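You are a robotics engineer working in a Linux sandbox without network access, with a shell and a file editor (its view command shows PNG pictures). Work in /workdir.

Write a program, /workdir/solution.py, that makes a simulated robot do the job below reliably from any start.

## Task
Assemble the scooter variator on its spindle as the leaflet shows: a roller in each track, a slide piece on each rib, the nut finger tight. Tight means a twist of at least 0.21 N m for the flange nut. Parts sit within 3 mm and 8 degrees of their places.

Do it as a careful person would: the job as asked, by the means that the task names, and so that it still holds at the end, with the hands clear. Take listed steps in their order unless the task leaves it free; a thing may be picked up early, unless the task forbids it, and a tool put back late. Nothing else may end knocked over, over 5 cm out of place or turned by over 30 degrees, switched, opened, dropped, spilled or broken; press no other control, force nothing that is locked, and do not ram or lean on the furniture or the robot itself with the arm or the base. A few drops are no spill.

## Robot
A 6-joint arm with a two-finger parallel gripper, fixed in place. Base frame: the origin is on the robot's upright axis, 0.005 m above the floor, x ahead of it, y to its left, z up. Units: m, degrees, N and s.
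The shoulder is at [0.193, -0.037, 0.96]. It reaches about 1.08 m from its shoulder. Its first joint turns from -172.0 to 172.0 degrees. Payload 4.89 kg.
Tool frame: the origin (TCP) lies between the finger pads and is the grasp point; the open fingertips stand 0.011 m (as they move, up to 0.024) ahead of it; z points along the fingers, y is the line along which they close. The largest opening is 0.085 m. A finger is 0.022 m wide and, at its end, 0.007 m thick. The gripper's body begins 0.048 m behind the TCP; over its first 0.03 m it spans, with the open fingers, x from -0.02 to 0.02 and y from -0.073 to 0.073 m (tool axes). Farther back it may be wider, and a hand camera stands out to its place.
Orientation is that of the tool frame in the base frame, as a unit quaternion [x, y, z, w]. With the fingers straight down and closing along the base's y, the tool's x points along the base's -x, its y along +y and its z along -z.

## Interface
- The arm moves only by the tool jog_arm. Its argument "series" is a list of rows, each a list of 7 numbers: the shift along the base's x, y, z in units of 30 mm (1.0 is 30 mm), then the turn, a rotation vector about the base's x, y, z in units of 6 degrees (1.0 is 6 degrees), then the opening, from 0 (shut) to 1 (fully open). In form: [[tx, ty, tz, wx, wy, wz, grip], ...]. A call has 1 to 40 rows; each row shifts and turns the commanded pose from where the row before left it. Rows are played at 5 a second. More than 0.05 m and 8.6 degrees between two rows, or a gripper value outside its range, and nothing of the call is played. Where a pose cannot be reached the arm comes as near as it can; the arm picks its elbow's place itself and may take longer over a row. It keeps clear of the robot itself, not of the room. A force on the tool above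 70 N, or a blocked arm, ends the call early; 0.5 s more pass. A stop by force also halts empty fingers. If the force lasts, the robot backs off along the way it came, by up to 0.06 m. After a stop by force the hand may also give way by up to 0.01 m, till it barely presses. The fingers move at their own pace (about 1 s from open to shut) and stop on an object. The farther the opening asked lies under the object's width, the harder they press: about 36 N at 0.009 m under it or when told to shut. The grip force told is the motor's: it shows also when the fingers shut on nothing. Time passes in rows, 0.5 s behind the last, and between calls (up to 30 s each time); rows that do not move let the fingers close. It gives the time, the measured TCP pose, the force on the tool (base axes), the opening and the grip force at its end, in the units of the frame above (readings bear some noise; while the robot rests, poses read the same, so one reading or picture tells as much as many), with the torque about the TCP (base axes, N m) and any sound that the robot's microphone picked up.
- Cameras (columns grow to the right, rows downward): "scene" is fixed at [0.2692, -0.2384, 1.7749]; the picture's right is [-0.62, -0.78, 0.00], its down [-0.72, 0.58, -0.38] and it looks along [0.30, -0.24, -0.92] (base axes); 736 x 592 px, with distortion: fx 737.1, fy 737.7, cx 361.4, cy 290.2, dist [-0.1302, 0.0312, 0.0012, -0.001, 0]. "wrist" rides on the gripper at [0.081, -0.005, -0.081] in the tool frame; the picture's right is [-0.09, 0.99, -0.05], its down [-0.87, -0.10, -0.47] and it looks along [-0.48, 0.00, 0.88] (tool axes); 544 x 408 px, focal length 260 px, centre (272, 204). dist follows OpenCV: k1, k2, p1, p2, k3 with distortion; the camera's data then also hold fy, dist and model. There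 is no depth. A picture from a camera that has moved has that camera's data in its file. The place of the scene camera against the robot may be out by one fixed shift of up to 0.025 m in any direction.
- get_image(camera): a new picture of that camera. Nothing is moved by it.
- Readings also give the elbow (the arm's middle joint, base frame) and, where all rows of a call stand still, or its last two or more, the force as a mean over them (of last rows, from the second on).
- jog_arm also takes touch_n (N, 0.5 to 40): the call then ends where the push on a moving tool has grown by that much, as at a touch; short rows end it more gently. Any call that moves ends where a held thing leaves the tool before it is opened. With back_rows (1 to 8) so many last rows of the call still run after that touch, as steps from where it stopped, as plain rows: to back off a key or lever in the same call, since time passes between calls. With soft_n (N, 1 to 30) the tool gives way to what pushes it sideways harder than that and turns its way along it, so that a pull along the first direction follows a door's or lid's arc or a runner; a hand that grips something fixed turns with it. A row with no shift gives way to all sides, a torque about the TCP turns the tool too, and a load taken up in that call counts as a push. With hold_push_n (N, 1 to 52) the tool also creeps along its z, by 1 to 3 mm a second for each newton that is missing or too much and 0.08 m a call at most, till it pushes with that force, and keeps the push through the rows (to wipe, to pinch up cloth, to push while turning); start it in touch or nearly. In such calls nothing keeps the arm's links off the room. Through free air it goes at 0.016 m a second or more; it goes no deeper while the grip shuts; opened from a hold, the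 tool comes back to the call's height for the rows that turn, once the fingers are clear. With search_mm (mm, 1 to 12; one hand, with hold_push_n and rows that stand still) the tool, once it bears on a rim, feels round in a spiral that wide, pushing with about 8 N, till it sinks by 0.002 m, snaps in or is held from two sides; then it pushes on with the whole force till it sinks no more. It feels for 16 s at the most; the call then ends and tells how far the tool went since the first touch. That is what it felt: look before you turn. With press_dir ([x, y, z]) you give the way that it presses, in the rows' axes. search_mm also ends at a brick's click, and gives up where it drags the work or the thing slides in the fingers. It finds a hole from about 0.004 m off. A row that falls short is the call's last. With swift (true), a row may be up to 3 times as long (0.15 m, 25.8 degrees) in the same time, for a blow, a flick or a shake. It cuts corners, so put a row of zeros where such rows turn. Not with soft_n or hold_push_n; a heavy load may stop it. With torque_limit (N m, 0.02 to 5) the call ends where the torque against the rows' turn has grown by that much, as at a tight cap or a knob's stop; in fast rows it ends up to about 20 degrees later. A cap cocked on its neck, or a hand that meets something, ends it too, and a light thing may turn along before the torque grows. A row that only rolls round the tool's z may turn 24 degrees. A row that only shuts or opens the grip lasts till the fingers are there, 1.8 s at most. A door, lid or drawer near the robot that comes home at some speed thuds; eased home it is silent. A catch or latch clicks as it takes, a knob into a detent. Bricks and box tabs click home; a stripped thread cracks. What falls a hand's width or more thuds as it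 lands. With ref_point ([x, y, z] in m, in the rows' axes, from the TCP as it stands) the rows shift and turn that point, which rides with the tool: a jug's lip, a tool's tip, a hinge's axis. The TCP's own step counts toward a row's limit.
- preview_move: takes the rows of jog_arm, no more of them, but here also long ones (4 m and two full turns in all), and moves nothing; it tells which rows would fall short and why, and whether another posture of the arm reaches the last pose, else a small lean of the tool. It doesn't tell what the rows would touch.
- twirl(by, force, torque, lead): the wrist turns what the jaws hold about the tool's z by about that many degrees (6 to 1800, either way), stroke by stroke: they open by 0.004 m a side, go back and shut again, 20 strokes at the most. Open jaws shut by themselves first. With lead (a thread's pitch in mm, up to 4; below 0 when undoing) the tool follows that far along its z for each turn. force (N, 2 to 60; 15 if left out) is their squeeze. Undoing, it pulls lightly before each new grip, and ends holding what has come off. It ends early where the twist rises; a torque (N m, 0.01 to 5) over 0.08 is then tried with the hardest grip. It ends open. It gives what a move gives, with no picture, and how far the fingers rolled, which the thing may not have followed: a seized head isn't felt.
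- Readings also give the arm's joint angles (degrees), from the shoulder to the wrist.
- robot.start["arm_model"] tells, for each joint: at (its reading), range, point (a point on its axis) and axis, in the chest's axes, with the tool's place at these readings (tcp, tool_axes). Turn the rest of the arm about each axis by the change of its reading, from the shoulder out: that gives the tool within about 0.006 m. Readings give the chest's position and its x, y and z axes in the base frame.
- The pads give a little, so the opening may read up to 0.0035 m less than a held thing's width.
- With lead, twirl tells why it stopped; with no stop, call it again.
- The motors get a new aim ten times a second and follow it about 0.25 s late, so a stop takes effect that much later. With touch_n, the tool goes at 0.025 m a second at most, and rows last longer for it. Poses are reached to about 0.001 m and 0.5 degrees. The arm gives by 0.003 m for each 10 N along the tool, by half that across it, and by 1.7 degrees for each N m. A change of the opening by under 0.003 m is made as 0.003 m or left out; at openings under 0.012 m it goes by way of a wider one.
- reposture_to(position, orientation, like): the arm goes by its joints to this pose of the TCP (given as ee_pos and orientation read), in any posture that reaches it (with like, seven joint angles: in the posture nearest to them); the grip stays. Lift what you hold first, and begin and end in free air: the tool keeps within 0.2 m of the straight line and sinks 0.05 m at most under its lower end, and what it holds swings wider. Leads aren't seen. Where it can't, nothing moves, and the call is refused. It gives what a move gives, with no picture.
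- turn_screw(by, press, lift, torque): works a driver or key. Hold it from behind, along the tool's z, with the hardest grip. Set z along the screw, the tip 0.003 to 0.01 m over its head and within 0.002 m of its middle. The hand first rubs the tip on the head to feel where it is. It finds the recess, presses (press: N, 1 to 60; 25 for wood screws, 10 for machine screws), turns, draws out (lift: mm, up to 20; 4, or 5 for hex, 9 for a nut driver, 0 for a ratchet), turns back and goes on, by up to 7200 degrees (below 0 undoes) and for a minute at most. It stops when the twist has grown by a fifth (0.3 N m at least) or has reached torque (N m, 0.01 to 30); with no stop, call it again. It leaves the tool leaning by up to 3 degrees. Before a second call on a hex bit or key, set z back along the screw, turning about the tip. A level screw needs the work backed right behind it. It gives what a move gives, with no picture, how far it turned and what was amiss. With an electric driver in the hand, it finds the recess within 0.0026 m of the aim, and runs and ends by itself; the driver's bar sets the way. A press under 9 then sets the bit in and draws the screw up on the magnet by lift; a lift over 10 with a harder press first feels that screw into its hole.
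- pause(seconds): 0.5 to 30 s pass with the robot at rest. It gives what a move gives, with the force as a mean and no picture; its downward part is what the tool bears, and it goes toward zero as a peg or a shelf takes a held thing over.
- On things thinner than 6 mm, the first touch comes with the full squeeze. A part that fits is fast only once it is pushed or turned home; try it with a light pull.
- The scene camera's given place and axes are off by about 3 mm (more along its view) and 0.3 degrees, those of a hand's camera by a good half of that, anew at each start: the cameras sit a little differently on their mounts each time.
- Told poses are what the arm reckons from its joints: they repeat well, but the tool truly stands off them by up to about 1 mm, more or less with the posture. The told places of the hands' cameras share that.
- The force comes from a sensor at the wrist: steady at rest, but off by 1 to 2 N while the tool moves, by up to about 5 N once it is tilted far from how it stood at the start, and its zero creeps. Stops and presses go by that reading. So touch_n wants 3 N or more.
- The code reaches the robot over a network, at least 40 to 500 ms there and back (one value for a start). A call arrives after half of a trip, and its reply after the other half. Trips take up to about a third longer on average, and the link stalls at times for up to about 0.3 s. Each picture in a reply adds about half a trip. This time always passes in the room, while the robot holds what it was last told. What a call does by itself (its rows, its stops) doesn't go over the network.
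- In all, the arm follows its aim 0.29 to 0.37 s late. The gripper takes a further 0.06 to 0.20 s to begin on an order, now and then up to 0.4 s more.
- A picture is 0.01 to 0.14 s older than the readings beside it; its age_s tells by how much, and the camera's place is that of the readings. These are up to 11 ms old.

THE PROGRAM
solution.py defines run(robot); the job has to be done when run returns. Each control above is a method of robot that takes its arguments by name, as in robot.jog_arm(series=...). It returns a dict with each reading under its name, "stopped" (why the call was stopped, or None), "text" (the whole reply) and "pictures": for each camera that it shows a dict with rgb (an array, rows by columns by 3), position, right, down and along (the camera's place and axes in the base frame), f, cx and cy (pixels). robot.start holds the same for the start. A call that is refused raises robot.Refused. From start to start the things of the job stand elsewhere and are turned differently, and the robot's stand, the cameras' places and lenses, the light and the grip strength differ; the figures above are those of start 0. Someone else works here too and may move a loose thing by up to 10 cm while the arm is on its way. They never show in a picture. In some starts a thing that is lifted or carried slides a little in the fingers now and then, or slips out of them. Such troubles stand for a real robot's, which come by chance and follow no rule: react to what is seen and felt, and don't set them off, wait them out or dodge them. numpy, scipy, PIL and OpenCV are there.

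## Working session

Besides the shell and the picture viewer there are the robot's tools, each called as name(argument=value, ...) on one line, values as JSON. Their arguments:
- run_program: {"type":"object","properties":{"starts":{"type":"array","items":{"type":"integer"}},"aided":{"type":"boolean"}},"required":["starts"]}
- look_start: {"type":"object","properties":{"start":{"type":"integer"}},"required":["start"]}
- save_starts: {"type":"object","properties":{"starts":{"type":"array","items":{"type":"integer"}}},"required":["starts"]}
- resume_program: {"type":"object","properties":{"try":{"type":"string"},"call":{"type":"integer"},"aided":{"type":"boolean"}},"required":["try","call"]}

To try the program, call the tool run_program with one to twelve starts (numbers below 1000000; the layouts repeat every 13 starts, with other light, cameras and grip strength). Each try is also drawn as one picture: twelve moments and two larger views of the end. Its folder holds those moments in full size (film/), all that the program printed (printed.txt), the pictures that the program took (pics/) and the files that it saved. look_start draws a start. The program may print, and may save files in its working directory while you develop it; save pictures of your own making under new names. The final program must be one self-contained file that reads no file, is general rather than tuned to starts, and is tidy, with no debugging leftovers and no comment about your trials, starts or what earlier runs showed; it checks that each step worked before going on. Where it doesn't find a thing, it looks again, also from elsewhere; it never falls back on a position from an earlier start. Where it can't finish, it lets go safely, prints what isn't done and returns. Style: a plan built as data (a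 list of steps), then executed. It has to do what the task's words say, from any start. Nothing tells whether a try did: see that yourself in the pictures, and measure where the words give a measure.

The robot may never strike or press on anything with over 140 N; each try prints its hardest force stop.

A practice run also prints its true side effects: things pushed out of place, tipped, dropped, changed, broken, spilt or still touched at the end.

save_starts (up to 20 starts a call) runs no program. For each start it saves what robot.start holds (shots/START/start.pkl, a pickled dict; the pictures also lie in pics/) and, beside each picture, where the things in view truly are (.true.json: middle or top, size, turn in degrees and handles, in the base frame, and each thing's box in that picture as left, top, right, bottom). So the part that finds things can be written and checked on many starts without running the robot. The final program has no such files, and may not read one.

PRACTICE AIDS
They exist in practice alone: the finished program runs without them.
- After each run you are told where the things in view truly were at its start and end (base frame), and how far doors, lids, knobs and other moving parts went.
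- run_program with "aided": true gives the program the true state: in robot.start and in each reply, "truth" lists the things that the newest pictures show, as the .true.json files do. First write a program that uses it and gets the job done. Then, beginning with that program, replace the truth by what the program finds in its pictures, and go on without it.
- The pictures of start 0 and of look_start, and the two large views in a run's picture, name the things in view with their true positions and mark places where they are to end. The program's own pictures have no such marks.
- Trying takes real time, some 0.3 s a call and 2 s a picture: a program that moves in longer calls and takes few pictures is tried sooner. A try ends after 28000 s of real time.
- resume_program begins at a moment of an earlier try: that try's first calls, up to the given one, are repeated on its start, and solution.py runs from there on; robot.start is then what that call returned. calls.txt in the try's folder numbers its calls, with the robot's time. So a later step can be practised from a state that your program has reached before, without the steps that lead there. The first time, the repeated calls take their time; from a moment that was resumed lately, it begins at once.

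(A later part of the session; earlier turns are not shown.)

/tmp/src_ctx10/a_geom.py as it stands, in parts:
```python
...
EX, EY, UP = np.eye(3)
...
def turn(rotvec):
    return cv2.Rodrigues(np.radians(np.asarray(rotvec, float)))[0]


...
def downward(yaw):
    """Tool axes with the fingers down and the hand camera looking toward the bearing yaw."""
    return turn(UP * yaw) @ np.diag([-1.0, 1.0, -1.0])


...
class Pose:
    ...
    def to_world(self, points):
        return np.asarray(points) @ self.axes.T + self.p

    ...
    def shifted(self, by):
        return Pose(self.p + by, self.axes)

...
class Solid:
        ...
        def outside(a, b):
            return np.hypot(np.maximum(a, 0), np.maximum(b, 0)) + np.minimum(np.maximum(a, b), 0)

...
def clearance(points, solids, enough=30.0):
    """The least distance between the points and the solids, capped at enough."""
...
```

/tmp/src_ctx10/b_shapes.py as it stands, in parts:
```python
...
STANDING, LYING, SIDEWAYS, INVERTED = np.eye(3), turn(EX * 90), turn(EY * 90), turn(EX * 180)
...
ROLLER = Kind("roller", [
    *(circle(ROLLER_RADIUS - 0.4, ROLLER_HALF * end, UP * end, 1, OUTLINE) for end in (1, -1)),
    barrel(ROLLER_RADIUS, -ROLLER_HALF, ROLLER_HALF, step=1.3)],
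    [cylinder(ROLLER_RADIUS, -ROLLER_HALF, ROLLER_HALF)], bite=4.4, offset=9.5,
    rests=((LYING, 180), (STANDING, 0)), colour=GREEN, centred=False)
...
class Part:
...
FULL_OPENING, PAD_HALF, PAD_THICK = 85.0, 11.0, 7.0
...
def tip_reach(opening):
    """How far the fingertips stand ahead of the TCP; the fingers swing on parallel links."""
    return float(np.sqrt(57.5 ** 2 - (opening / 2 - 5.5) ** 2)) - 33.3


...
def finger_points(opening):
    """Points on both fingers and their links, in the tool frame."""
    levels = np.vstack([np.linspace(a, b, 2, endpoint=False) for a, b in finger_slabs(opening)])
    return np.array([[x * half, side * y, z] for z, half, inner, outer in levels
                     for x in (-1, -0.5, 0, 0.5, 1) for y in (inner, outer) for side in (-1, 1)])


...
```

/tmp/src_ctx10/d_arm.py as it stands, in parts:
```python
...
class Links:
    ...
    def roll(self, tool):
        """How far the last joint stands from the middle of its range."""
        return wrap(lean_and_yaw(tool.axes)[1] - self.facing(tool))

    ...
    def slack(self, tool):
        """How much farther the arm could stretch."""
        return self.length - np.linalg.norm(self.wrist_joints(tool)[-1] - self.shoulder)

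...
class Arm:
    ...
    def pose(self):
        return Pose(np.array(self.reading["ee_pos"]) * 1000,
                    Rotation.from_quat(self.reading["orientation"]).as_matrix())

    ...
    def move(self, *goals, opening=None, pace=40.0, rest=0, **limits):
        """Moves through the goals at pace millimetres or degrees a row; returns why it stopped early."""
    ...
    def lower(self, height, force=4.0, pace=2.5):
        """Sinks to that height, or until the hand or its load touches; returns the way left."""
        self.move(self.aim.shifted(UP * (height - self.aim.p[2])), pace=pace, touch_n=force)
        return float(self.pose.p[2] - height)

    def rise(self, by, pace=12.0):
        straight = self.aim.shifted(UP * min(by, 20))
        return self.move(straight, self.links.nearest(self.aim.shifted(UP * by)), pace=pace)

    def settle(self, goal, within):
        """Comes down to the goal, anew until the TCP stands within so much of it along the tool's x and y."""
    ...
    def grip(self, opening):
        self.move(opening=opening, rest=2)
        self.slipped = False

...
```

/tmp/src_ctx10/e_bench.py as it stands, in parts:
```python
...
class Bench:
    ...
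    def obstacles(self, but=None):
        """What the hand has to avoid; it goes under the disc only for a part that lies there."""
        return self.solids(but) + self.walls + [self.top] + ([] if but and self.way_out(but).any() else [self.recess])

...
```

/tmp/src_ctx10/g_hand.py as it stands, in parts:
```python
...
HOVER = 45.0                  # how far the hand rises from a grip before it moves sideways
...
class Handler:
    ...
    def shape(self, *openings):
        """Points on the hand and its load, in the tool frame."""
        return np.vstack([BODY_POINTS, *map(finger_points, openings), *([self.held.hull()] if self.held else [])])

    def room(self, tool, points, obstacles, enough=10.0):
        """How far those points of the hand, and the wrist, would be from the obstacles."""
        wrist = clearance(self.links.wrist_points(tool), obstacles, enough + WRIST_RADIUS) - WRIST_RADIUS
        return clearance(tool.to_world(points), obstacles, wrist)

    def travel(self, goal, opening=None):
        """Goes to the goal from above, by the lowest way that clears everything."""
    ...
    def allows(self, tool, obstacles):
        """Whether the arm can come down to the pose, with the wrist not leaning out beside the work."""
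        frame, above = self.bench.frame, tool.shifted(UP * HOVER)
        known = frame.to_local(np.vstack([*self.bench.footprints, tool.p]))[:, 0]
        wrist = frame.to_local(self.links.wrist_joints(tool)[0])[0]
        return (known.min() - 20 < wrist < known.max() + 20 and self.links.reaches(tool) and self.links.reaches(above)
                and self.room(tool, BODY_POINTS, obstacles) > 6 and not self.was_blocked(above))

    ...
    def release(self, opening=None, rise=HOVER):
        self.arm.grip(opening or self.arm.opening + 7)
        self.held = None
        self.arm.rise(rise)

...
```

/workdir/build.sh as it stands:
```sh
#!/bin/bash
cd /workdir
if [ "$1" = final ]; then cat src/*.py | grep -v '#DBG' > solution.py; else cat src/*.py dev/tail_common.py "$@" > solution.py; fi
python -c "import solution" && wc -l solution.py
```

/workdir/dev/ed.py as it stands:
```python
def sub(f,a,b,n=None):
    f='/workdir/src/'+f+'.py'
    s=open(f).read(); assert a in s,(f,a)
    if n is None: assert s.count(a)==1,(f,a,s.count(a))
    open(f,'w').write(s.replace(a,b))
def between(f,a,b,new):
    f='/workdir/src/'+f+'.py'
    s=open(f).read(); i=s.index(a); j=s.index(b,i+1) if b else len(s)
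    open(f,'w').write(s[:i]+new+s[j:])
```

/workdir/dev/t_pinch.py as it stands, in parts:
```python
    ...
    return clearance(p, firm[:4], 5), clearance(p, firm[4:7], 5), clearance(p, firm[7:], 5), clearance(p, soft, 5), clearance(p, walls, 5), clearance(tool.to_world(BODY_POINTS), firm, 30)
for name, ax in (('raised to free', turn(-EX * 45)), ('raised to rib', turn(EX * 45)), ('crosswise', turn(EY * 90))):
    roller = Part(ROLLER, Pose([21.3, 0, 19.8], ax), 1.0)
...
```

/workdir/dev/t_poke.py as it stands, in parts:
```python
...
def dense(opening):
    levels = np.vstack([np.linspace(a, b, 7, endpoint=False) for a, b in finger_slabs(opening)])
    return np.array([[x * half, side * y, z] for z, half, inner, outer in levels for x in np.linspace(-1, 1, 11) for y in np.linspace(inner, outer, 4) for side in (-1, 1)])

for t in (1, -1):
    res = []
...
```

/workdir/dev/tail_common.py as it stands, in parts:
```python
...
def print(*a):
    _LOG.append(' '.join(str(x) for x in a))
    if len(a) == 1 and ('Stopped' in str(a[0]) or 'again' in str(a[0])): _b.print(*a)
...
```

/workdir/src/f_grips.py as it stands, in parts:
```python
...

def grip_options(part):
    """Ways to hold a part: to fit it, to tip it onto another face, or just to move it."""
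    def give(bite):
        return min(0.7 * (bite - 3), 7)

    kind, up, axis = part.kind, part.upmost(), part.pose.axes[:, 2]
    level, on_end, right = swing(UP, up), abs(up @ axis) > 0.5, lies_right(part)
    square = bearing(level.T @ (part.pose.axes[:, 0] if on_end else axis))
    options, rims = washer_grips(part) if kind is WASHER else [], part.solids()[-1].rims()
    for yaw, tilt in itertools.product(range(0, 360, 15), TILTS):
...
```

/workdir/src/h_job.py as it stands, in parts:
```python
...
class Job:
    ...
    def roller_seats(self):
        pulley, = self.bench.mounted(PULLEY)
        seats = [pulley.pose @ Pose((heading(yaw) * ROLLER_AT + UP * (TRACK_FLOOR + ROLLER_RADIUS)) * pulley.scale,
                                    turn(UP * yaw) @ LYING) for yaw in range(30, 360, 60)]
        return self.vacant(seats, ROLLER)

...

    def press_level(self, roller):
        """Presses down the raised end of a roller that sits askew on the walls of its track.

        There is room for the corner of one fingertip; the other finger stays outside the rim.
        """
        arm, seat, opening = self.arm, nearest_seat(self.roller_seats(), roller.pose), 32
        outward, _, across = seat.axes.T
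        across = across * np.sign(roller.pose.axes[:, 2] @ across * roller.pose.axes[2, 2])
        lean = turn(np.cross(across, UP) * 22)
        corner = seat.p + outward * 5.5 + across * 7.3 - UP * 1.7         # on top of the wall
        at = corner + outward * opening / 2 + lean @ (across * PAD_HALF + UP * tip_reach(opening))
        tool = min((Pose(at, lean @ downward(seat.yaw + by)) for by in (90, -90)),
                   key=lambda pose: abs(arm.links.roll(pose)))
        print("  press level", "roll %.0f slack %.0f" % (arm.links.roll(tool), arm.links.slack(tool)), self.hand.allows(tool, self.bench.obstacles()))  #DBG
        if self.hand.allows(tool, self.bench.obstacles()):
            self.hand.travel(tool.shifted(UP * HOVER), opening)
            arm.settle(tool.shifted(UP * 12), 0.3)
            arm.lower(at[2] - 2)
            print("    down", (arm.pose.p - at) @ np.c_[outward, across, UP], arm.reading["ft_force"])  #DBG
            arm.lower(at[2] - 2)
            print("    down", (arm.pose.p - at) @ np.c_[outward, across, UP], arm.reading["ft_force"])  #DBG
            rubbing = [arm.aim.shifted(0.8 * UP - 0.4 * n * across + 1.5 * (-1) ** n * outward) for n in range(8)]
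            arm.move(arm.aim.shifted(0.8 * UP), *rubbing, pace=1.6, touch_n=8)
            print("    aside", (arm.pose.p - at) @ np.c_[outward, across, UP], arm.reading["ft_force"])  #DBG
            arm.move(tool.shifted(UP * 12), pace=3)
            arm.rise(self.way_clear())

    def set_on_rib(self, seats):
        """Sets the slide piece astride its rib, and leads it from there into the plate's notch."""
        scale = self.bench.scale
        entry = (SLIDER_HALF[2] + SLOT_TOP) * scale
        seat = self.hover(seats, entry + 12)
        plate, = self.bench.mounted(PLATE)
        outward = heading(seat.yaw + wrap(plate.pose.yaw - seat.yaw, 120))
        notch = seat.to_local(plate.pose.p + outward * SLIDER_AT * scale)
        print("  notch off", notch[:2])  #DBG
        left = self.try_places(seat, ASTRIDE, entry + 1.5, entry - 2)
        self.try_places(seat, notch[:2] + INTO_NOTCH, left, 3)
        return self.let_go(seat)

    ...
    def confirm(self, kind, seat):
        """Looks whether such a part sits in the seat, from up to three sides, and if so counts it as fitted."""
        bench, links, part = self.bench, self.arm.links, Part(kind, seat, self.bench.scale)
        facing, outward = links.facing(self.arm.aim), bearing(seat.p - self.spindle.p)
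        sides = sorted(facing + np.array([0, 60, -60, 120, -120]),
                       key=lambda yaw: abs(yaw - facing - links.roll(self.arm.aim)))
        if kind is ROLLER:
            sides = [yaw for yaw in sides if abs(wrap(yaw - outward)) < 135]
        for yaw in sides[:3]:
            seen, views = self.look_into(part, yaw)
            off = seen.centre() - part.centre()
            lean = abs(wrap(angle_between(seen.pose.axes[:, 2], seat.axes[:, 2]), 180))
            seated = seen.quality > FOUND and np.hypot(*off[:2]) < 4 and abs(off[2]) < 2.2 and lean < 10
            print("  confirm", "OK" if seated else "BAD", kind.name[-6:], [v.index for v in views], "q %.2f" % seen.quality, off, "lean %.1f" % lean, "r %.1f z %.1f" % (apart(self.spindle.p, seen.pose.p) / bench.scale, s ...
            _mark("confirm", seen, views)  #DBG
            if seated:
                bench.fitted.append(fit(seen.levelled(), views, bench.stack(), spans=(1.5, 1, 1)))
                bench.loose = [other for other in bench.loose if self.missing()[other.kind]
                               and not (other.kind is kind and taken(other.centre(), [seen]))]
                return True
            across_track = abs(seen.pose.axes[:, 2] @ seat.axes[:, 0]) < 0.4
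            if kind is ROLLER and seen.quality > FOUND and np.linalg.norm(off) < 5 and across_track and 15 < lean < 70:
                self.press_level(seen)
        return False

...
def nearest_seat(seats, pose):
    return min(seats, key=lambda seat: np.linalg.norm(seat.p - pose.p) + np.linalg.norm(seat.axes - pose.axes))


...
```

```bash
cd /workdir/dev && python3 - <<'EOF'
from ed import *
between('h_job', '    def press_level(self, roller):', '    def set_on_rib', '''    def squeeze_level(self, roller):
        """Seats a roller that is wedged askew on the walls of its track."""
        arm, hand, stack = self.arm, self.hand, self.bench.stack()
        seat = nearest_seat(self.roller_seats(), roller.pose)
        for tool, opening in levelling_grips(roller, seat):
            if hand.room(tool, hand.shape(opening), stack) > 0.5 and hand.allows(tool, self.bench.obstacles()):
                print("  squeeze level", "roll %.0f slack %.0f" % (arm.links.roll(tool), arm.links.slack(tool)), opening, tool.axes[:, 1] @ seat.axes, tool.axes[:, 2] @ seat.axes)  #DBG
                hand.travel(tool.shifted(UP * HOVER), opening)
                arm.grip(opening)
                arm.settle(tool.shifted(UP * 22), 0.3)
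                if any(arm.lower(tool.p[2]) < 1.2 for _ in range(3)):
                    print("    down", (arm.pose.p - tool.p) @ seat.axes, arm.reading["ft_force"])  #DBG
                    arm.rise(0.5)
                    arm.move(opening=opening - 10, rest=8)
                print("    width %.1f" % arm.opening, (arm.pose.p - tool.p) @ seat.axes, arm.reading["ft_force"])  #DBG
                return hand.release(opening)

''')
sub('h_job', "self.press_level(seen)", "self.squeeze_level(seen)")
sub('f_grips', '''def grip_options(part):
''', '''def levelling_grips(roller, seat):
    """Tool poses and openings for a roller that is askew in its track, the squarest first.

    The corner of one pad pushes its raised end in, just over the wall; the other pad holds the rim from outside.
    """
    outward, _, across = seat.axes.T
    across = across * np.sign(roller.pose.axes[:, 2] @ across * roller.pose.axes[2, 2])
    for skew, lean, opening, tilt, inward, yaw in itertools.product(
            (0, 10, 20, 30), (0, 10), range(52, 72, 2), (22, 15, 30), (1.5, 3), (0, 180)):
        slant = (turn(np.cross(across, UP) * lean) @ turn(np.cross(across, outward) * skew)
                 @ turn(np.cross(outward, UP) * tilt))
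        corner = seat.p + (across * 7.6 - outward * inward - UP * 0.6) * roller.scale
        yield Pose(corner + slant @ (outward * PAD_HALF - across * opening / 2 + UP * tip_reach(opening)),
                   slant @ downward(seat.yaw + yaw)), opening


def grip_options(part):
''')
EOF
cd .. && ./build.sh && python3 - <<'EOF'
s = open('dev/t_poke.py').read()
exec(s[:s.index('for t in (1, -1):')])
seat = Pose([22, 0, 18.2], LYING)
for name, ax in (('raised to free', turn(-EX * 45)), ('raised to rib', turn(EX * 45))):
    roller = Part(ROLLER, Pose([21.3, 0, 19.8], ax), 1.0); n = 0
    P = list(itertools.product((0, 10, 20, 30), (0, 10), range(52, 72, 2), (22, 15, 30), (1.5, 3), (0, 180)))
    for p, (tool, o) in zip(P, levelling_grips(roller, seat)):
        c = clearance(tool.to_world(finger_points(o)), firm + soft, 5)
        if c > 0.3 and p[-1] == 0 and n < 8 and (n == 0 or p[:2] + p[3:5] not in seen):
            seen = (seen if n else set()) | {p[:2] + p[3:5]}
            d = dense(o); far = tool.to_world(d); far = far[abs(far[:, 1]) > 30]
            n += 1; print(name, p, round(c, 1), 'dense', round(clearance(tool.to_world(d), firm + soft, 5), 1), 'far', round(clearance(far, firm, 9), 1), 'walls', round(clearance(tool.to_world(d), walls, 5), 1))
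EOF
```

```text
2290 solution.py
raised to free (0, 0, 52, 22, 3, 0) 0.7 dense 0.4 far 0.8 walls 1.9
raised to free (0, 0, 52, 30, 1.5, 0) 1.2 dense 0.7 far 0.7 walls 3.2
raised to free (10, 0, 56, 22, 3, 0) 1.5 dense 1.1 far 1.1 walls 1.7
raised to free (10, 0, 56, 30, 1.5, 0) 1.3 dense 0.8 far 0.8 walls 3.4
raised to free (10, 0, 56, 30, 3, 0) 0.8 dense 0.3 far 0.6 walls 3.3
raised to free (20, 0, 60, 22, 1.5, 0) 0.6 dense 0.6 far 1.5 walls 0.8
raised to free (20, 0, 60, 22, 3, 0) 1.6 dense 1.6 far 1.6 walls 1.4
raised to free (20, 0, 60, 30, 1.5, 0) 1.6 dense 1.1 far 1.1 walls 3.2
raised to rib (20, 10, 60, 22, 1.5, 0) 0.8 dense 0.8 far 1.9 walls 0.8
raised to rib (20, 10, 60, 22, 3, 0) 1.4 dense 1.1 far 1.9 walls 1.5
raised to rib (20, 10, 60, 30, 1.5, 0) 1.4 dense 1.0 far 1.9 walls 3.4
raised to rib (20, 10, 60, 30, 3, 0) 1.4 dense 1.3 far 1.9 walls 4.1
raised to rib (30, 0, 62, 22, 3, 0) 0.7 dense 0.1 far 0.7 walls 1.8
raised to rib (30, 0, 62, 30, 3, 0) 0.7 dense 0.1 far 0.4 walls 2.8
raised to rib (30, 10, 62, 22, 1.5, 0) 0.5 dense 0.5 far 0.5 walls 1.1
raised to rib (30, 10, 62, 22, 3, 0) 0.8 dense 0.8 far 0.8 walls 1.8
```

```bash
cd /workdir && ls && ls runs | tail -20 && wc -l src/*.py && cat build.sh && diff -r src /tmp/src_ctx10
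```

```text
build.sh
dev
pics
runs
shots
solution.py
src
start0
v
041_start135
041_start136
041_start137
041_start138
041_start139
041_start140
041_start141
041_start143
041_start144
042_start143
043_start143
044_start143
045_start143
046_start143
048_start143
049_start143
050_start143
051_start143
052_start143
053_start143
   154 src/a_geom.py
   249 src/b_shapes.py
   294 src/c_vision.py
   168 src/d_arm.py
   322 src/e_bench.py
   165 src/f_grips.py
   313 src/g_hand.py
   579 src/h_job.py
  2244 total
#!/bin/bash
cd /workdir
if [ "$1" = final ]; then cat src/*.py | grep -v '#DBG' > solution.py; else cat src/*.py dev/tail_common.py "$@" > solution.py; fi
python -c "import solution" && wc -l solution.py
diff -r src/f_grips.py /tmp/src_ctx10/f_grips.py
89,104d88
< def levelling_grips(roller, seat):
<     """Tool poses and openings for a roller that is askew in its track, the squarest first.
< 
<     The corner of one pad pushes its raised end in, just over the wall; the other pad holds the rim from outside.
<     """
<     outward, _, across = seat.axes.T
<     across = across * np.sign(roller.pose.axes[:, 2] @ across * roller.pose.axes[2, 2])
<     for skew, lean, opening, tilt, inward, yaw in itertools.product(
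<             (0, 10, 20, 30), (0, 10), range(52, 72, 2), (22, 15, 30), (1.5, 3), (0, 180)):
<         slant = (turn(np.cross(across, UP) * lean) @ turn(np.cross(across, outward) * skew)
<                  @ turn(np.cross(outward, UP) * tilt))
<         corner = seat.p + (across * 7.6 - outward * inward - UP * 0.6) * roller.scale
<         yield Pose(corner + slant @ (outward * PAD_HALF - across * opening / 2 + UP * tip_reach(opening)),
<                    slant @ downward(seat.yaw + yaw)), opening
< 
< 
diff -r src/h_job.py /tmp/src_ctx10/h_job.py
304c304
<             """Where the roller is when it bears on the ramp, or the fingertips on the pulley's rim."""
---
>             """Where the roller is when the fingertips rest on the pulley's rim."""
306c306
<             return Pose(rim - UP * min(hand.held.pose.p[2] - tip_reach(arm.opening), 3), seat.axes)
---
>             return Pose(rim - UP * (hand.held.pose.p[2] - tip_reach(arm.opening)), seat.axes)
320c320
<             enough = min(max(left - 1.6, enough + 0.4), 3.2)       # well under the top of a wall
---
>             enough = np.clip(left - 1.6, enough, 3.5)       # well under the top of a wall
324,340d323
<     def squeeze_level(self, roller):
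<         """Seats a roller that is wedged askew on the walls of its track."""
<         arm, hand, stack = self.arm, self.hand, self.bench.stack()
<         seat = nearest_seat(self.roller_seats(), roller.pose)
<         for tool, opening in levelling_grips(roller, seat):
<             if hand.room(tool, hand.shape(opening), stack) > 0.5 and hand.allows(tool, self.bench.obstacles()):
<                 print("  squeeze level", "roll %.0f slack %.0f" % (arm.links.roll(tool), arm.links.slack(tool)), opening, tool.axes[:, 1] @ seat.axes, tool.axes[:, 2] @ seat.axes)  #DBG
<                 hand.travel(tool.shifted(UP * HOVER), opening)
<                 arm.grip(opening)
<                 arm.settle(tool.shifted(UP * 22), 0.3)
<                 if any(arm.lower(tool.p[2]) < 1.2 for _ in range(3)):
<                     print("    down", (arm.pose.p - tool.p) @ seat.axes, arm.reading["ft_force"])  #DBG
<                     arm.rise(0.5)
<                     arm.move(opening=opening - 10, rest=8)
<                 print("    width %.1f" % arm.opening, (arm.pose.p - tool.p) @ seat.axes, arm.reading["ft_force"])  #DBG
<                 return hand.release(opening)
< 
437,439d419
<             across_track = abs(seen.pose.axes[:, 2] @ seat.axes[:, 0]) < 0.4
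<             if kind is ROLLER and seen.quality > FOUND and np.linalg.norm(off) < 5 and across_track and 15 < lean < 70:
<                 self.squeeze_level(seen)
```

```bash
cd /workdir && cat src/h_job.py
```

```text
# ------------------------------------------------------------------ the job

BENCH_HEIGHT = 745.0          # usual height of a workbench; only where the search begins
SURVEY = ((260, -150), (260, 0), (75, 0), (75, -150), (-110, -150), (-110, 0))
SURVEY_SHIFTS = ((0, 0), (0, -90), (70, -30))     # one after the other, when it looks again
ATTEMPTS = 12
NUT_PITCH = 1.25
NUT_TORQUE, PROOF_TORQUE = 0.32, 0.25     # N m; the task asks for 0.21
ACROSS_TRACK = (0, 1.2, -1.2, 0, 2.4, -2.4, 0.6, -0.6, 1.8, -1.8)       # places to try a roller at
# Places to try a slide piece at, outward and sideways from its seat on the rib and in the notch.
ASTRIDE = ((-1.3, 0), (-1.6, 0.35), (-1.6, -0.35), (-2.8, 0), (-2, 0.7), (-2, -0.7), (-4, 0), (-2, 1.1), (-2, -1.1))
INTO_NOTCH = ((0, 0), (-0.8, 0), (0.6, 0), (-0.3, 0.6), (-0.3, -0.6), (-1.6, 0), (0.3, 1.1), (0.3, -1.1), (1.4, 0))


class Job:
    def __init__(self, robot, parts_list):
        self.robot, self.parts_list = robot, parts_list
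        self.arm = Arm(robot)
        self.bench = self.hand = self.spindle = None

    # -- finding the work

    def find_work(self):
        """Finds the spindle, calibrates the hand camera on it and takes stock of the parts."""
        arm = self.arm
        arm.mount = arm.told_mount.shifted(0)
        base, views = self.find_spindle()
        over = base.pose.to_world(UP * 145)
        facing = arm.links.facing(Pose(over, arm.aim.axes))
        all_round = self.overview([arm.links.nearest(Pose(over, downward(facing + roll)))
                                   for roll in (-135, -45, 45, 135)])
        base = calibrate(arm.mount, base, views, all_round)
        views += all_round
        if min(rate(base, [view]) for view in all_round) < 0.8 * max(base.quality, SURE):
            raise Retry("the spindle does not look the same from all sides")
        error = self.touch_spindle(base, facing)
        arm.mount.p = arm.mount.p - UP * error
        base.pose = base.pose.shifted(UP * error)
        self.spindle = fit(base, all_round, twist=(0.3, 0.3, 1), spans=(1.5, 1, 1)).pose
        print("base", base.pose.p, "scale %.4f q %.2f dz %.2f" % (base.scale, base.quality, error), "spindle top", self.spindle.to_world(UP * 96) - base.pose.to_world(UP * 96), "tilt %.2f" % self.spindle.tilt)  #DBG
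        self.bench = Bench(base, views)
        self.hand = Handler(arm, self.bench)
        self.bench.take_stock(views, self.missing())
        _after_survey(self)  #DBG

    def find_spindle(self):
        """The spindle base and an overview of the bench. The arm may hide it, so it swings aside between looks."""
        arm, home, shoulder = self.arm, self.arm.home, self.arm.links.shoulder
        drawn_in = (home.p - shoulder) * [0.9, 0.9, 1] + UP * 50
        aside = [Pose(shoulder + turn(UP * by) @ drawn_in, turn(-UP * by) @ home.axes) for by in (9, -9, 18, -18)]
        shifts = itertools.cycle(SURVEY_SHIFTS)
        for pose in [home] + aside:
            arm.move(arm.links.nearest(Pose([*arm.aim.p[:2], pose.p[2]], arm.aim.axes)), pose, opening=FULL_OPENING)
            scene = View(self.robot.get_image(camera="scene")["pictures"]["scene"])
            seen, _ = sight_base([scene, arm.look()], np.r_[shoulder[:2], BENCH_HEIGHT])
            print("rough q %.2f" % seen.quality); VIEWS.clear()  #DBG
            if seen.quality < FOUND:
                continue
            rough = face_leaflet(seen, scene)
            u, v, height = rough.to_local(pose.p)
            arm.move(arm.links.nearest(Pose(rough.to_world([max(u, 75), v, max(height, 260)]), pose.axes)))
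            views = self.overview(self.survey_poses(rough, next(shifts))[:4])
            base = locate_base(views, rough)
            print("located q %.2f" % base.quality, base.pose.to_local(rough.p))  #DBG
            if base.quality > FOUND:
                return base, views + self.overview(self.survey_poses(base.pose)[4:])
        raise Failed("the spindle was not found")

    def touch_spindle(self, base, yaw):
        """How much higher the spindle's end is to the touch than it looks."""
        arm = self.arm
        top = Pose(base.pose.to_world(UP * (SPINDLE_TOP * base.scale + tip_reach(0))), downward(yaw))
        arm.move(top.shifted(UP * 25), opening=0)
        arm.move(top.shifted(UP * 13), rest=1)
        error = arm.lower(top.p[2] - 15, force=3, pace=1) - 15
        touched = arm.reading["stopped"]
        arm.rise(30)
        if not touched:
            raise Retry("the spindle is not where it was seen")
        return error

    def survey_poses(self, frame, shift=(0, 0)):
        return [self.arm.links.nearest(Pose(frame.to_world([u, v, 215]), downward(frame.yaw + 90)))
                for u, v in np.add(SURVEY, shift)]

    def overview(self, poses):
        views = []
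        for pose in poses:
            self.arm.move(pose, opening=FULL_OPENING)
            views.append(self.arm.look())
        return views

    def missing(self):
        return {kind: count - len(self.bench.mounted(kind)) for kind, count in self.parts_list.items()}

    def lacks(self, kind):
        """Whether a part of this kind is neither fitted nor surely seen."""
        return sum(part.kind is kind and part.quality > FOUND for part in self.bench.loose) < self.missing()[kind]

    def look_again(self, shift):
        poses = self.survey_poses(self.bench.frame, shift)
        self.hand.travel(poses[0])
        views = self.overview(poses)
        self.follow_stack(views, span=60)
        self.bench.take_stock(views, self.missing())

    # -- fetching

    def fetch(self, kind, seats):
        """Gets a part of this kind into the hand, held so that it can go into one of the seats."""
        hand, part = self.hand, self.choose(kind, seats)
        for burden in self.lying_on(part):
            self.move_aside(burden, hand.choose_grip(hand.inspect(burden)))
        for _ in range(6):
            grip = hand.choose_grip(hand.inspect(part), seats)
            if grip and grip.final:
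                return hand.pick(part, grip)
            part = self.move_aside(part, grip)
        raise Retry(f"the {kind.name} did not come to lie the right way up")

    def clear_base(self):
        """Moves aside the parts that would be hard to take once the variator stands beside them."""
        bench, hand = self.bench, self.hand
        variator = VARIATOR.placed(bench.frame, bench.scale)
        for part in [part for part in bench.loose if variator.distance(part.centre()) < 45]:
            grip = hand.choose_grip(part, expected=[variator])
            if not (grip and grip.final):
                self.move_aside(part, hand.choose_grip(hand.inspect(part)))

    def choose(self, kind, seats):
        """The loose part of this kind to take next: one that has strayed onto the work, or the easiest."""
        parts = sorted((part for part in self.bench.loose if part.kind is kind), key=lambda part: -part.quality)
        if not parts:
            raise Retry(f"no {kind.name} is in sight")
        strays = [part for part in parts if part.quality > FOUND and self.bench.uneven(part.centre())]
        awkward = []
        for part in [] if strays or len(parts) == 1 else parts:
            grip = self.hand.choose_grip(part, seats)
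            if grip and grip.final:
                return part
            awkward += [part] if grip else []
        return (strays + awkward + parts)[0]

    def lying_on(self, part):
        return [other for other in self.bench.loose if part.kind.large and not other.kind.large
                and apart(other.centre(), part.centre()) < part.kind.radius * part.scale + 5]

    def move_aside(self, part, grip):
        if grip is None:
            raise Retry(f"the {part.kind.name} lies where the fingers cannot take it")
        self.hand.pick(part, grip)
        return self.hand.set_down(grip.up @ grip.tool.axes)

    # -- seats

    def on_spindle(self, height, yaws=range(0, 360, 15)):
        return [Pose(self.spindle.to_world(UP * height * self.bench.scale), turn(UP * yaw)) for yaw in yaws]

    def height_of(self, kind):
        """How high the top of a fitted part is on the spindle, at nominal size."""
        part, = self.bench.mounted(kind)
        return self.spindle.to_local(part.pose.p)[2] / part.scale + kind.high

    def bush_seats(self):
        return either_way(self.on_spindle(DISC_TOP), BUSH, self.bench.scale)

    def pulley_seats(self):
        return self.on_spindle(self.height_of(BUSH) - BUSH.high, self.rib_bearing() + np.array([0, 120, 240]))

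    def rib_bearing(self):
        """One rib points to the front, as in the leaflet's view from above."""
        return self.bench.frame.yaw - 90

    def roller_seats(self):
        pulley, = self.bench.mounted(PULLEY)
        seats = [pulley.pose @ Pose((heading(yaw) * ROLLER_AT + UP * (TRACK_FLOOR + ROLLER_RADIUS)) * pulley.scale,
                                    turn(UP * yaw) @ LYING) for yaw in range(30, 360, 60)]
        return self.vacant(seats, ROLLER)

    def plate_seats(self):
        pulley, = self.bench.mounted(PULLEY)
        return self.on_spindle(self.height_of(BUSH), pulley.pose.yaw + np.array([0, 120, 240]))

    def slider_seats(self):
        pulley, = self.bench.mounted(PULLEY)
        seats = [pulley.pose @ Pose((heading(yaw) * SLIDER_AT + UP * (RIB_TOP - SLOT_TOP)) * pulley.scale,
                                    turn(UP * yaw)) for yaw in (0, 120, 240)]
        return self.vacant(seats, SLIDER)

    def washer_seats(self):
        return either_way(self.on_spindle(self.height_of(PLATE) - WASHER.low), WASHER, self.bench.scale)

    def nut_seats(self):
        return self.on_spindle(self.height_of(WASHER))

    def vacant(self, seats, kind):
        return [seat for seat in seats if all(apart(seat.p, part.pose.p) > 12 for part in self.bench.mounted(kind))]

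    # -- fitting

    def follow_stack(self, views, screens=(), span=12):
        """Measures anew where the pulley and the plate are: they have play, and may have turned by span."""
        bench = self.bench
        for part in bench.mounted(PLATE) + bench.mounted(PULLEY):
            turns = range(-span, span + 1, 2)
            if part.kind is PULLEY and bench.mounted(PLATE):
                lag = wrap(bench.mounted(PLATE)[0].pose.yaw - part.pose.yaw, 120)
                turns = [lag] if bench.mounted(SLIDER) else lag + np.arange(-8, 9, 2)
            above = [bench.base] + bench.fitted[bench.fitted.index(part) + 1:]
            seen = best_fit([part.turned(turn(UP * by)) for by in turns], views, 1.2,
                            [*screens, *(solid for other in above for solid in other.solids())],
                            shift=(1, 1, 0.01), twist=(0.01, 0.01, 3 if span else 0.01))
            print("    ", part.kind.name[-6:], self.spindle.to_local(seen.pose.p)[:2], "%.1f" % wrap(seen.pose.yaw - self.rib_bearing(), 120), "q %.2f" % seen.quality)  #DBG
            if seen.quality > GLIMPSED:
                for rider in bench.mounted(ROLLER if part.kind is PULLEY else SLIDER):
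                    rider.pose = seen.pose @ part.pose.inverse() @ rider.pose
                part.pose = seen.pose

    def true_up(self, kind, yaw, slack, play):
        """Turns the pulley or the plate by its hub to within slack of yaw, and centres it within play."""
        arm, (part,) = self.arm, self.bench.mounted(kind)
        width, facing = 2 * part.solids()[-1].radius, arm.links.facing(Pose(part.pose.p, downward(0)))
        for _ in range(2):
            offset = self.spindle.to_local(part.pose.p) * [1, 1, 0] @ self.spindle.axes.T
            twist = wrap(part.pose.yaw - yaw, 120)
            if abs(twist) < slack and np.linalg.norm(offset) < play:
                return
            print("true up", kind.name, offset, "%.1f" % twist)  #DBG
            axes = downward(facing + wrap(bearing(offset) + 90 - facing, 180))
            hub = part.solids()[-1]
            hold = hub.pose.to_world(UP * (hub.height - 4 + tip_reach(width))) - offset
            self.hand.travel(Pose(hold + UP * HOVER, axes), width + 9)
            arm.settle(Pose(hold + UP * 7, axes), (0.6, 0.2))
            if arm.lower(hold[2]) < 1.5:
                arm.grip(0)
                turned = Pose(arm.aim.p, turn(-UP * twist) @ axes)
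                arm.move(arm.aim.shifted(UP), turned.shifted(UP), turned, pace=1)
            self.hand.release(width + 9)
            self.follow_stack(self.hand.look_closely(part, lean_and_yaw(axes)[1], (30, 0)))
            play += 0.5

    def hover(self, seats, height, outward=0):
        """Brings the held part that far over and outside a seat, and sees how both stand; returns the seat."""
        hand = self.hand
        seat = next(iter(hand.aims(hand.held, seats())), None)
        if seat is None:
            raise Retry("no seat can be reached with this grip")
        hand.travel(self.tool_at(seat).shifted(UP * height + heading(seat.yaw) * outward))
        view = hand.check_hold()
        self.follow_stack([view], hand.held.at(view.tool @ hand.held.pose).solids(),
                          span=12 if hand.held.kind is SLIDER else 0)
        seat = nearest_seat(seats(), seat)
        if angle_between(self.tool_at(seat).axes[:, 2], -UP) > 16:
            raise Retry("the part has turned in the fingers")
        return seat

    def tool_at(self, seat):
        """The tool's pose when the held part is in the seat."""
        return seat @ squared(self.hand.held).pose.inverse()

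    def over_spindle(self, seats):
        """Holds the part just over the spindle's end; returns its seat."""
        top = self.spindle.to_world(UP * SPINDLE_TOP * self.bench.scale)
        way = top[2] - self.hand.held.at(seats()[0]).foot()
        seat = self.hover(seats, way + 12)
        self.arm.settle(self.tool_at(seat).shifted([*(top - seat.p)[:2], way + 3]), 0.3)
        print("  over", self.arm.pose.p - self.tool_at(seat).p, "roll %.0f" % self.arm.links.roll(self.arm.pose), "lean", lean_and_yaw(self.tool_at(seat).axes)[0])  #DBG
        return seat

    def bear_down(self, seat, force=4.0):
        """Lowers the held part until it bears; returns how far it still is from the seat."""
        left = self.arm.lower(self.tool_at(seat).p[2] - 4, force) - 4
        self.hand.check_load()
        print("  bears, left %.2f" % left, (self.arm.pose.p - self.tool_at(seat).p) @ seat.axes, (self.arm.reading["stopped"] or "")[:30])  #DBG
        return left

    def slide_on(self, seats):
        """Threads the held part onto the spindle, feeling round wherever it catches on a rim."""
        arm, seat = self.arm, self.over_spindle(seats)
        enough = 10 if self.hand.held.kind in (BUSH, PULLEY) else 3.5
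        for _ in range(6):
            if self.bear_down(seat) > enough:
                arm.move(rest=3, hold_push_n=8, search_mm=3)
                print("  search", self.arm.pose.p - self.tool_at(seat).p, self.arm.reading["stopped"])  #DBG
            left = arm.pose.p[2] - self.tool_at(seat).p[2]
< truncated lines 288-305 >
...     rim = pulley.pose.p + (heading(seat.yaw) * RAMP_AT + UP * RIM_TOP) * pulley.scale
            return Pose(rim - UP * min(hand.held.pose.p[2] - tip_reach(arm.opening), 3), seat.axes)

        place = self.hover(lambda: [upper_end(seat) for seat in seats()], 14, outward=31)
        below_rim = pulley.pose.p[2] + RIM_TOP * pulley.scale - hand.held.at(place).foot()
        over = self.tool_at(place).shifted(UP * (below_rim + 3))
        arm.move(over.shifted(heading(place.yaw) * 22), over, pace=12)
        enough = 1.7
        for aside in ACROSS_TRACK:
            arm.settle(self.tool_at(place).shifted(place.axes[:, 2] * aside + UP * 7), (0.6, 0.25))
            left = self.bear_down(place, 3)
            arm.rise(0.7)
            if left < enough:
                self.let_go(place, 3.4)
                return nearest_seat(seats(), place)
            enough = min(max(left - 1.6, enough + 0.4), 3.2)       # well under the top of a wall
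        arm.rise(self.way_clear())
        raise Retry("the roller did not go into its track")

    def squeeze_level(self, roller):
        """Seats a roller that is wedged askew on the walls of its track."""
        arm, hand, stack = self.arm, self.hand, self.bench.stack()
        seat = nearest_seat(self.roller_seats(), roller.pose)
        for tool, opening in levelling_grips(roller, seat):
            if hand.room(tool, hand.shape(opening), stack) > 0.5 and hand.allows(tool, self.bench.obstacles()):
                print("  squeeze level", "roll %.0f slack %.0f" % (arm.links.roll(tool), arm.links.slack(tool)), opening, tool.axes[:, 1] @ seat.axes, tool.axes[:, 2] @ seat.axes)  #DBG
                hand.travel(tool.shifted(UP * HOVER), opening)
                arm.grip(opening)
                arm.settle(tool.shifted(UP * 22), 0.3)
                if any(arm.lower(tool.p[2]) < 1.2 for _ in range(3)):
                    print("    down", (arm.pose.p - tool.p) @ seat.axes, arm.reading["ft_force"])  #DBG
                    arm.rise(0.5)
                    arm.move(opening=opening - 10, rest=8)
                print("    width %.1f" % arm.opening, (arm.pose.p - tool.p) @ seat.axes, arm.reading["ft_force"])  #DBG
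                return hand.release(opening)

    def set_on_rib(self, seats):
        """Sets the slide piece astride its rib, and leads it from there into the plate's notch."""
        scale = self.bench.scale
        entry = (SLIDER_HALF[2] + SLOT_TOP) * scale
        seat = self.hover(seats, entry + 12)
        plate, = self.bench.mounted(PLATE)
        outward = heading(seat.yaw + wrap(plate.pose.yaw - seat.yaw, 120))
        notch = seat.to_local(plate.pose.p + outward * SLIDER_AT * scale)
        print("  notch off", notch[:2])  #DBG
        left = self.try_places(seat, ASTRIDE, entry + 1.5, entry - 2)
        self.try_places(seat, notch[:2] + INTO_NOTCH, left, 3)
        return self.let_go(seat)

    def try_places(self, seat, places, left, depth):
        """Lowers the held part at one place after another, until less than depth is left to go."""
        height = left + 1
        for x, y in places:
            if left < depth:
                break
            self.arm.rise(1)
            self.arm.settle(self.tool_at(seat).shifted(seat.axes @ [x, y, height]), (0.3, 0.15))
            left = self.bear_down(seat, 3)
            if left > depth:
                self.hand.check_hold()
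                left = self.arm.pose.p[2] - self.tool_at(seat).p[2]
        if left > depth:
            self.arm.rise(self.way_clear())
            raise Retry("the part did not go into its seat")
        return left

    def screw_on(self, seats):
        """Sets the nut on the thread's end and runs it down."""
        seat = self.over_spindle(seats)
        self.bear_down(seat)
        for _ in range(8):
            stopped = self.arm.twirl(NUT_TORQUE, NUT_PITCH)
            print("  twirl", self.arm.pose.p - self.tool_at(seat).p, stopped, self.arm.reading["fingers rolled"], "roll %.0f" % self.arm.links.roll(self.arm.pose))  #DBG
            if stopped and self.resists(PROOF_TORQUE):
                return self.let_go(seat)
        self.let_go(seat)
        raise Failed("the nut did not get tight")

    def resists(self, torque):
        """Whether the nut between the open fingers withstands that twist."""
        arm, opening = self.arm, self.arm.opening
        arm.grip(0)
        start, before = arm.aim, arm.reading["wrist_torque"][2]  #DBG
        stopped = arm.move(Pose(arm.aim.p, turn(-UP * 9) @ arm.aim.axes), pace=0.25, torque_limit=torque)
        print("  proof", stopped, before, arm.reading["wrist_torque"], "turned %.1f" % rotvec_of(arm.pose.axes @ start.axes.T)[2], "open %.1f" % arm.opening)  #DBG
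        arm.grip(opening)
        return bool(stopped)

    def way_clear(self):
        """How far the hand has to rise for the fingertips to clear the spindle."""
        return max(25, self.spindle.to_world(UP * (SPINDLE_TOP * self.bench.scale + 42))[2] - self.arm.aim.p[2])

    def let_go(self, seat, gap=7):
        self.hand.release(self.arm.opening + gap, self.way_clear())
        return seat

    def look_into(self, part, yaw, lifts=(0,)):
        """Looks toward yaw for a part that should be there, or that much higher; returns it and the views."""
        bench, kind = self.bench, part.kind
        guesses = [part.turned(turn(UP * by)) for by in (range(0, kind.rests[0][1], 6) if kind.centred else ())]
        if kind is ROLLER:
            askew = [part.pose.axes[:, 0] * by for by in (-50, -35, 35, 50)] + [UP * 90]
            guesses += [part.at(part.pose.shifted(UP * 2)).turned(turn(by)) for by in askew]
        views = self.hand.look_closely(part.at(part.pose.shifted(UP * np.mean(lifts))), yaw, (30, 0))
        seen = max((best_fit([guess.at(guess.pose.shifted(UP * lift)) for guess in [part] + guesses],
                             views, 3, bench.stack(), keep=5, **LOOSE) for lift in lifts),
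                   key=lambda guess: guess.quality)
        if kind is WASHER and not darkens_hub(seen, views):
            seen.quality = 0.0
        self.follow_stack(views, seen.solids())
        return seen, views

    def confirm(self, kind, seat):
        """Looks whether such a part sits in the seat, from up to three sides, and if so counts it as fitted."""
        bench, links, part = self.bench, self.arm.links, Part(kind, seat, self.bench.scale)
        facing, outward = links.facing(self.arm.aim), bearing(seat.p - self.spindle.p)
        sides = sorted(facing + np.array([0, 60, -60, 120, -120]),
                       key=lambda yaw: abs(yaw - facing - links.roll(self.arm.aim)))
        if kind is ROLLER:
            sides = [yaw for yaw in sides if abs(wrap(yaw - outward)) < 135]
        for yaw in sides[:3]:
            seen, views = self.look_into(part, yaw)
            off = seen.centre() - part.centre()
            lean = abs(wrap(angle_between(seen.pose.axes[:, 2], seat.axes[:, 2]), 180))
            seated = seen.quality > FOUND and np.hypot(*off[:2]) < 4 and abs(off[2]) < 2.2 and lean < 10
            print("  confirm", "OK" if seated else "BAD", kind.name[-6:], [v.index for v in views], "q %.2f" % seen.quality, off, "lean %.1f" % lean, "r %.1f z %.1f" % (apart(self.spindle.p, seen.pose.p) / bench.scale, self.spindle.to_local(seen.pose.p)[2] / bench.scale), "t", self.arm.reading["clock"])  #DBG
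            _mark("confirm", seen, views)  #DBG
            if seated:
                bench.fitted.append(fit(seen.levelled(), views, bench.stack(), spans=(1.5, 1, 1)))
                bench.loose = [other for other in bench.loose if self.missing()[other.kind]
                               and not (other.kind is kind and taken(other.centre(), [seen]))]
                return True
            across_track = abs(seen.pose.axes[:, 2] @ seat.axes[:, 0]) < 0.4
            if kind is ROLLER and seen.quality > FOUND and np.linalg.norm(off) < 5 and across_track and 15 < lean < 70:
                self.squeeze_level(seen)
        return False

    def search_seats(self, kind, seats):
        """Looks for a missing part in its seats and up the spindle, and counts what is there as loose."""
        bench, top = self.bench, self.spindle.p[2] + SPINDLE_TOP * self.bench.scale
        for seat in seats[:1] if kind.centred else seats:
            lifts = np.arange(0, top - seat.p[2] if kind.centred else 1, 3)
            seen, _ = self.look_into(Part(kind, seat, bench.scale), self.arm.links.facing(self.arm.aim), lifts)
            views = _  #DBG
            print("  search seat again", kind.name[-6:], [v.index for v in views], "q %.2f" % seen.quality, self.spindle.to_local(seen.pose.p), "tilt %.0f" % seen.pose.tilt)  #DBG
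            _mark("seat", seen, views)  #DBG
            if seen.quality > FOUND:
                bench.loose = [part for part in bench.loose if not taken(part.centre(), [seen])] + [seen]

    def search_under_disc(self, kind):
        """Looks for a missing part from all round the base, where it cannot be seen from above."""
        bench = self.bench
        views = [view for spot in bench.round_disc(40) for view in self.hand.look_at(
            Part(ROLLER, Pose(spot + UP * ROLLER_HALF), bench.scale), bearing(bench.frame.p - spot), (42,))]
        if views:
            bench.gather_under_disc(kind, views)

    def found_in_seat(self, kind, seats):
        """Whether a part that is missing, or was taken for loose, turns out to sit in one of the seats."""
        bench = self.bench
        if self.lacks(kind):
            self.search_seats(kind, seats)
        pairs = [(part, nearest_seat(seats, part.pose)) for part in bench.loose if part.kind is kind]
        return any(np.linalg.norm(part.at(seat).centre() - part.centre()) < 6 and self.confirm(kind, seat)
                   for part, seat in pairs)

    def fit_part(self, kind, seats_of, method):
        """Fetches a part, brings it into one of its seats by that method, and checks it there."""
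        seats = partial(seats_of, self)
        if self.found_in_seat(kind, seats()):
            return
        if self.lacks(kind) and not kind.large:
            self.search_under_disc(kind)
        if kind in (ROLLER, PLATE):
            self.true_up(PULLEY, self.rib_bearing(), 3.5, 0.6 if kind is PLATE else 3)
        if kind is SLIDER and not self.bench.mounted(SLIDER):
            self.true_up(PLATE, self.bench.mounted(PULLEY)[0].pose.yaw, 1.4, 1.5)
        self.fetch(kind, seats())
        if not self.confirm(kind, method(self, seats)):
            raise Retry("the part does not sit in its seat")

    def recount(self, kind, seats_of, method):
        """Looks whether all parts of a kind are still in their seats, and makes good what is missing."""
        bench = self.bench
        while self.missing()[kind]:
            self.fit_part(kind, seats_of, method)
        views = self.hand.look_closely(bench.mounted(PULLEY)[0], self.arm.links.facing(self.arm.aim), (25, 0))
        for part in bench.mounted(kind):
            if best_fit([part], views, 1.5, bench.solids(part)).quality < FOUND:
                print("  recount again", kind.name, "q %.2f" % best_fit([part], views, 1.5, bench.solids(part)).quality)  #DBG
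                bench.fitted.remove(part)
                self.confirm(kind, nearest_seat(seats_of(self), part.pose))
        if self.missing()[kind]:
            raise Retry(f"a {kind.name} has left its seat")

    def withdraw(self):
        """Takes the empty hand away from the work."""
        aside = Pose(self.bench.frame.to_world([75, -150, 215]), downward(lean_and_yaw(self.arm.aim.axes)[1]))
        self.hand.travel(self.arm.links.nearest(aside), FULL_OPENING)

    # -- running the plan

    def do(self, step):
        """Does a step. After a mishap it frees the hand or looks over the bench, and tries again."""
        for attempt in range(ATTEMPTS):
            try:
                if self.hand and self.hand.held:
                    self.hand.set_down()
                if self.hand and attempt:
                    self.look_again(SURVEY_SHIFTS[(attempt - 1) % len(SURVEY_SHIFTS)])
                return step.action(self, *step.arguments)
            except Retry as reason:
                print(f"{step.name}: {reason}; trying again")
        raise Failed(f"{ATTEMPTS} attempts came to nothing")


def darkens_hub(washer, views):
    """Whether that ring is the black washer: the gold hub under it has the same outline."""
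    top = washer.centre() + UP * WASHER.high
    ring, plate = ([np.median(view.colours(top + points), 0) + 5 for view in views]
                   for points in (COMPASS * 9.5, COMPASS * 24 - UP * 12))
    return np.mean(np.log(np.divide(ring, plate)) @ [1.3, 0, -1]) < -0.22


def nearest_seat(seats, pose):
    return min(seats, key=lambda seat: np.linalg.norm(seat.p - pose.p) + np.linalg.norm(seat.axes - pose.axes))


def either_way(seats, kind, scale):
    """The seats, and the same with the part turned end for end."""
    return seats + [seat @ Pose(UP * (kind.low + kind.high) * scale, INVERTED) for seat in seats]


@dataclass
class Step:
    name: str
    action: callable
    arguments: tuple = ()


def fitting(name, kind, seats, method, count=1):
    """The steps that fit so many parts of a kind; several are counted over at the end."""
    steps = [Step(name.format(number + 1), Job.fit_part, (kind, seats, method)) for number in range(count)]
    return steps + [Step(f"count the {kind.name}s", Job.recount, (kind, seats, method))] * (count > 1)


PLAN = [
    Step("find the spindle and the parts", Job.find_work),
    Step("clear the spindle base", Job.clear_base),
    *fitting("drive bush onto the spindle", BUSH, Job.bush_seats, Job.slide_on),
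    *fitting("sliding pulley over the bush", PULLEY, Job.pulley_seats, Job.slide_on),
    *fitting("roller {} into a track", ROLLER, Job.roller_seats, Job.lay_in_track, 6),
    *fitting("ramp plate over the ribs", PLATE, Job.plate_seats, Job.slide_on),
    *fitting("slide piece {} onto a rib", SLIDER, Job.slider_seats, Job.set_on_rib, 3),
    *fitting("thrust washer onto the spindle", WASHER, Job.washer_seats, Job.slide_on),
    *fitting("flange nut on and finger tight", NUT, Job.nut_seats, Job.screw_on),
    Step("take the hand clear", Job.withdraw),
]


def run(robot):
    job = Job(robot, Counter(step.arguments[0] for step in PLAN if step.action is Job.fit_part))
    _JOB.append(job)  #DBG
    for number, step in enumerate(PLAN):
        try:
            job.do(step)
        except Exception as reason:       # whatever stops the job, the hand lets go and moves clear
            print(_tb.format_exc())  #DBG
            print(f"Stopped: {reason}")
            print("Not done: " + "; ".join(left.name for left in PLAN[number:]))
            if job.hand:
                with suppress(Failed, robot.Refused):
                    job.do(PLAN[-1])
            return
    print("The variator is assembled and its nut is tight.")
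```

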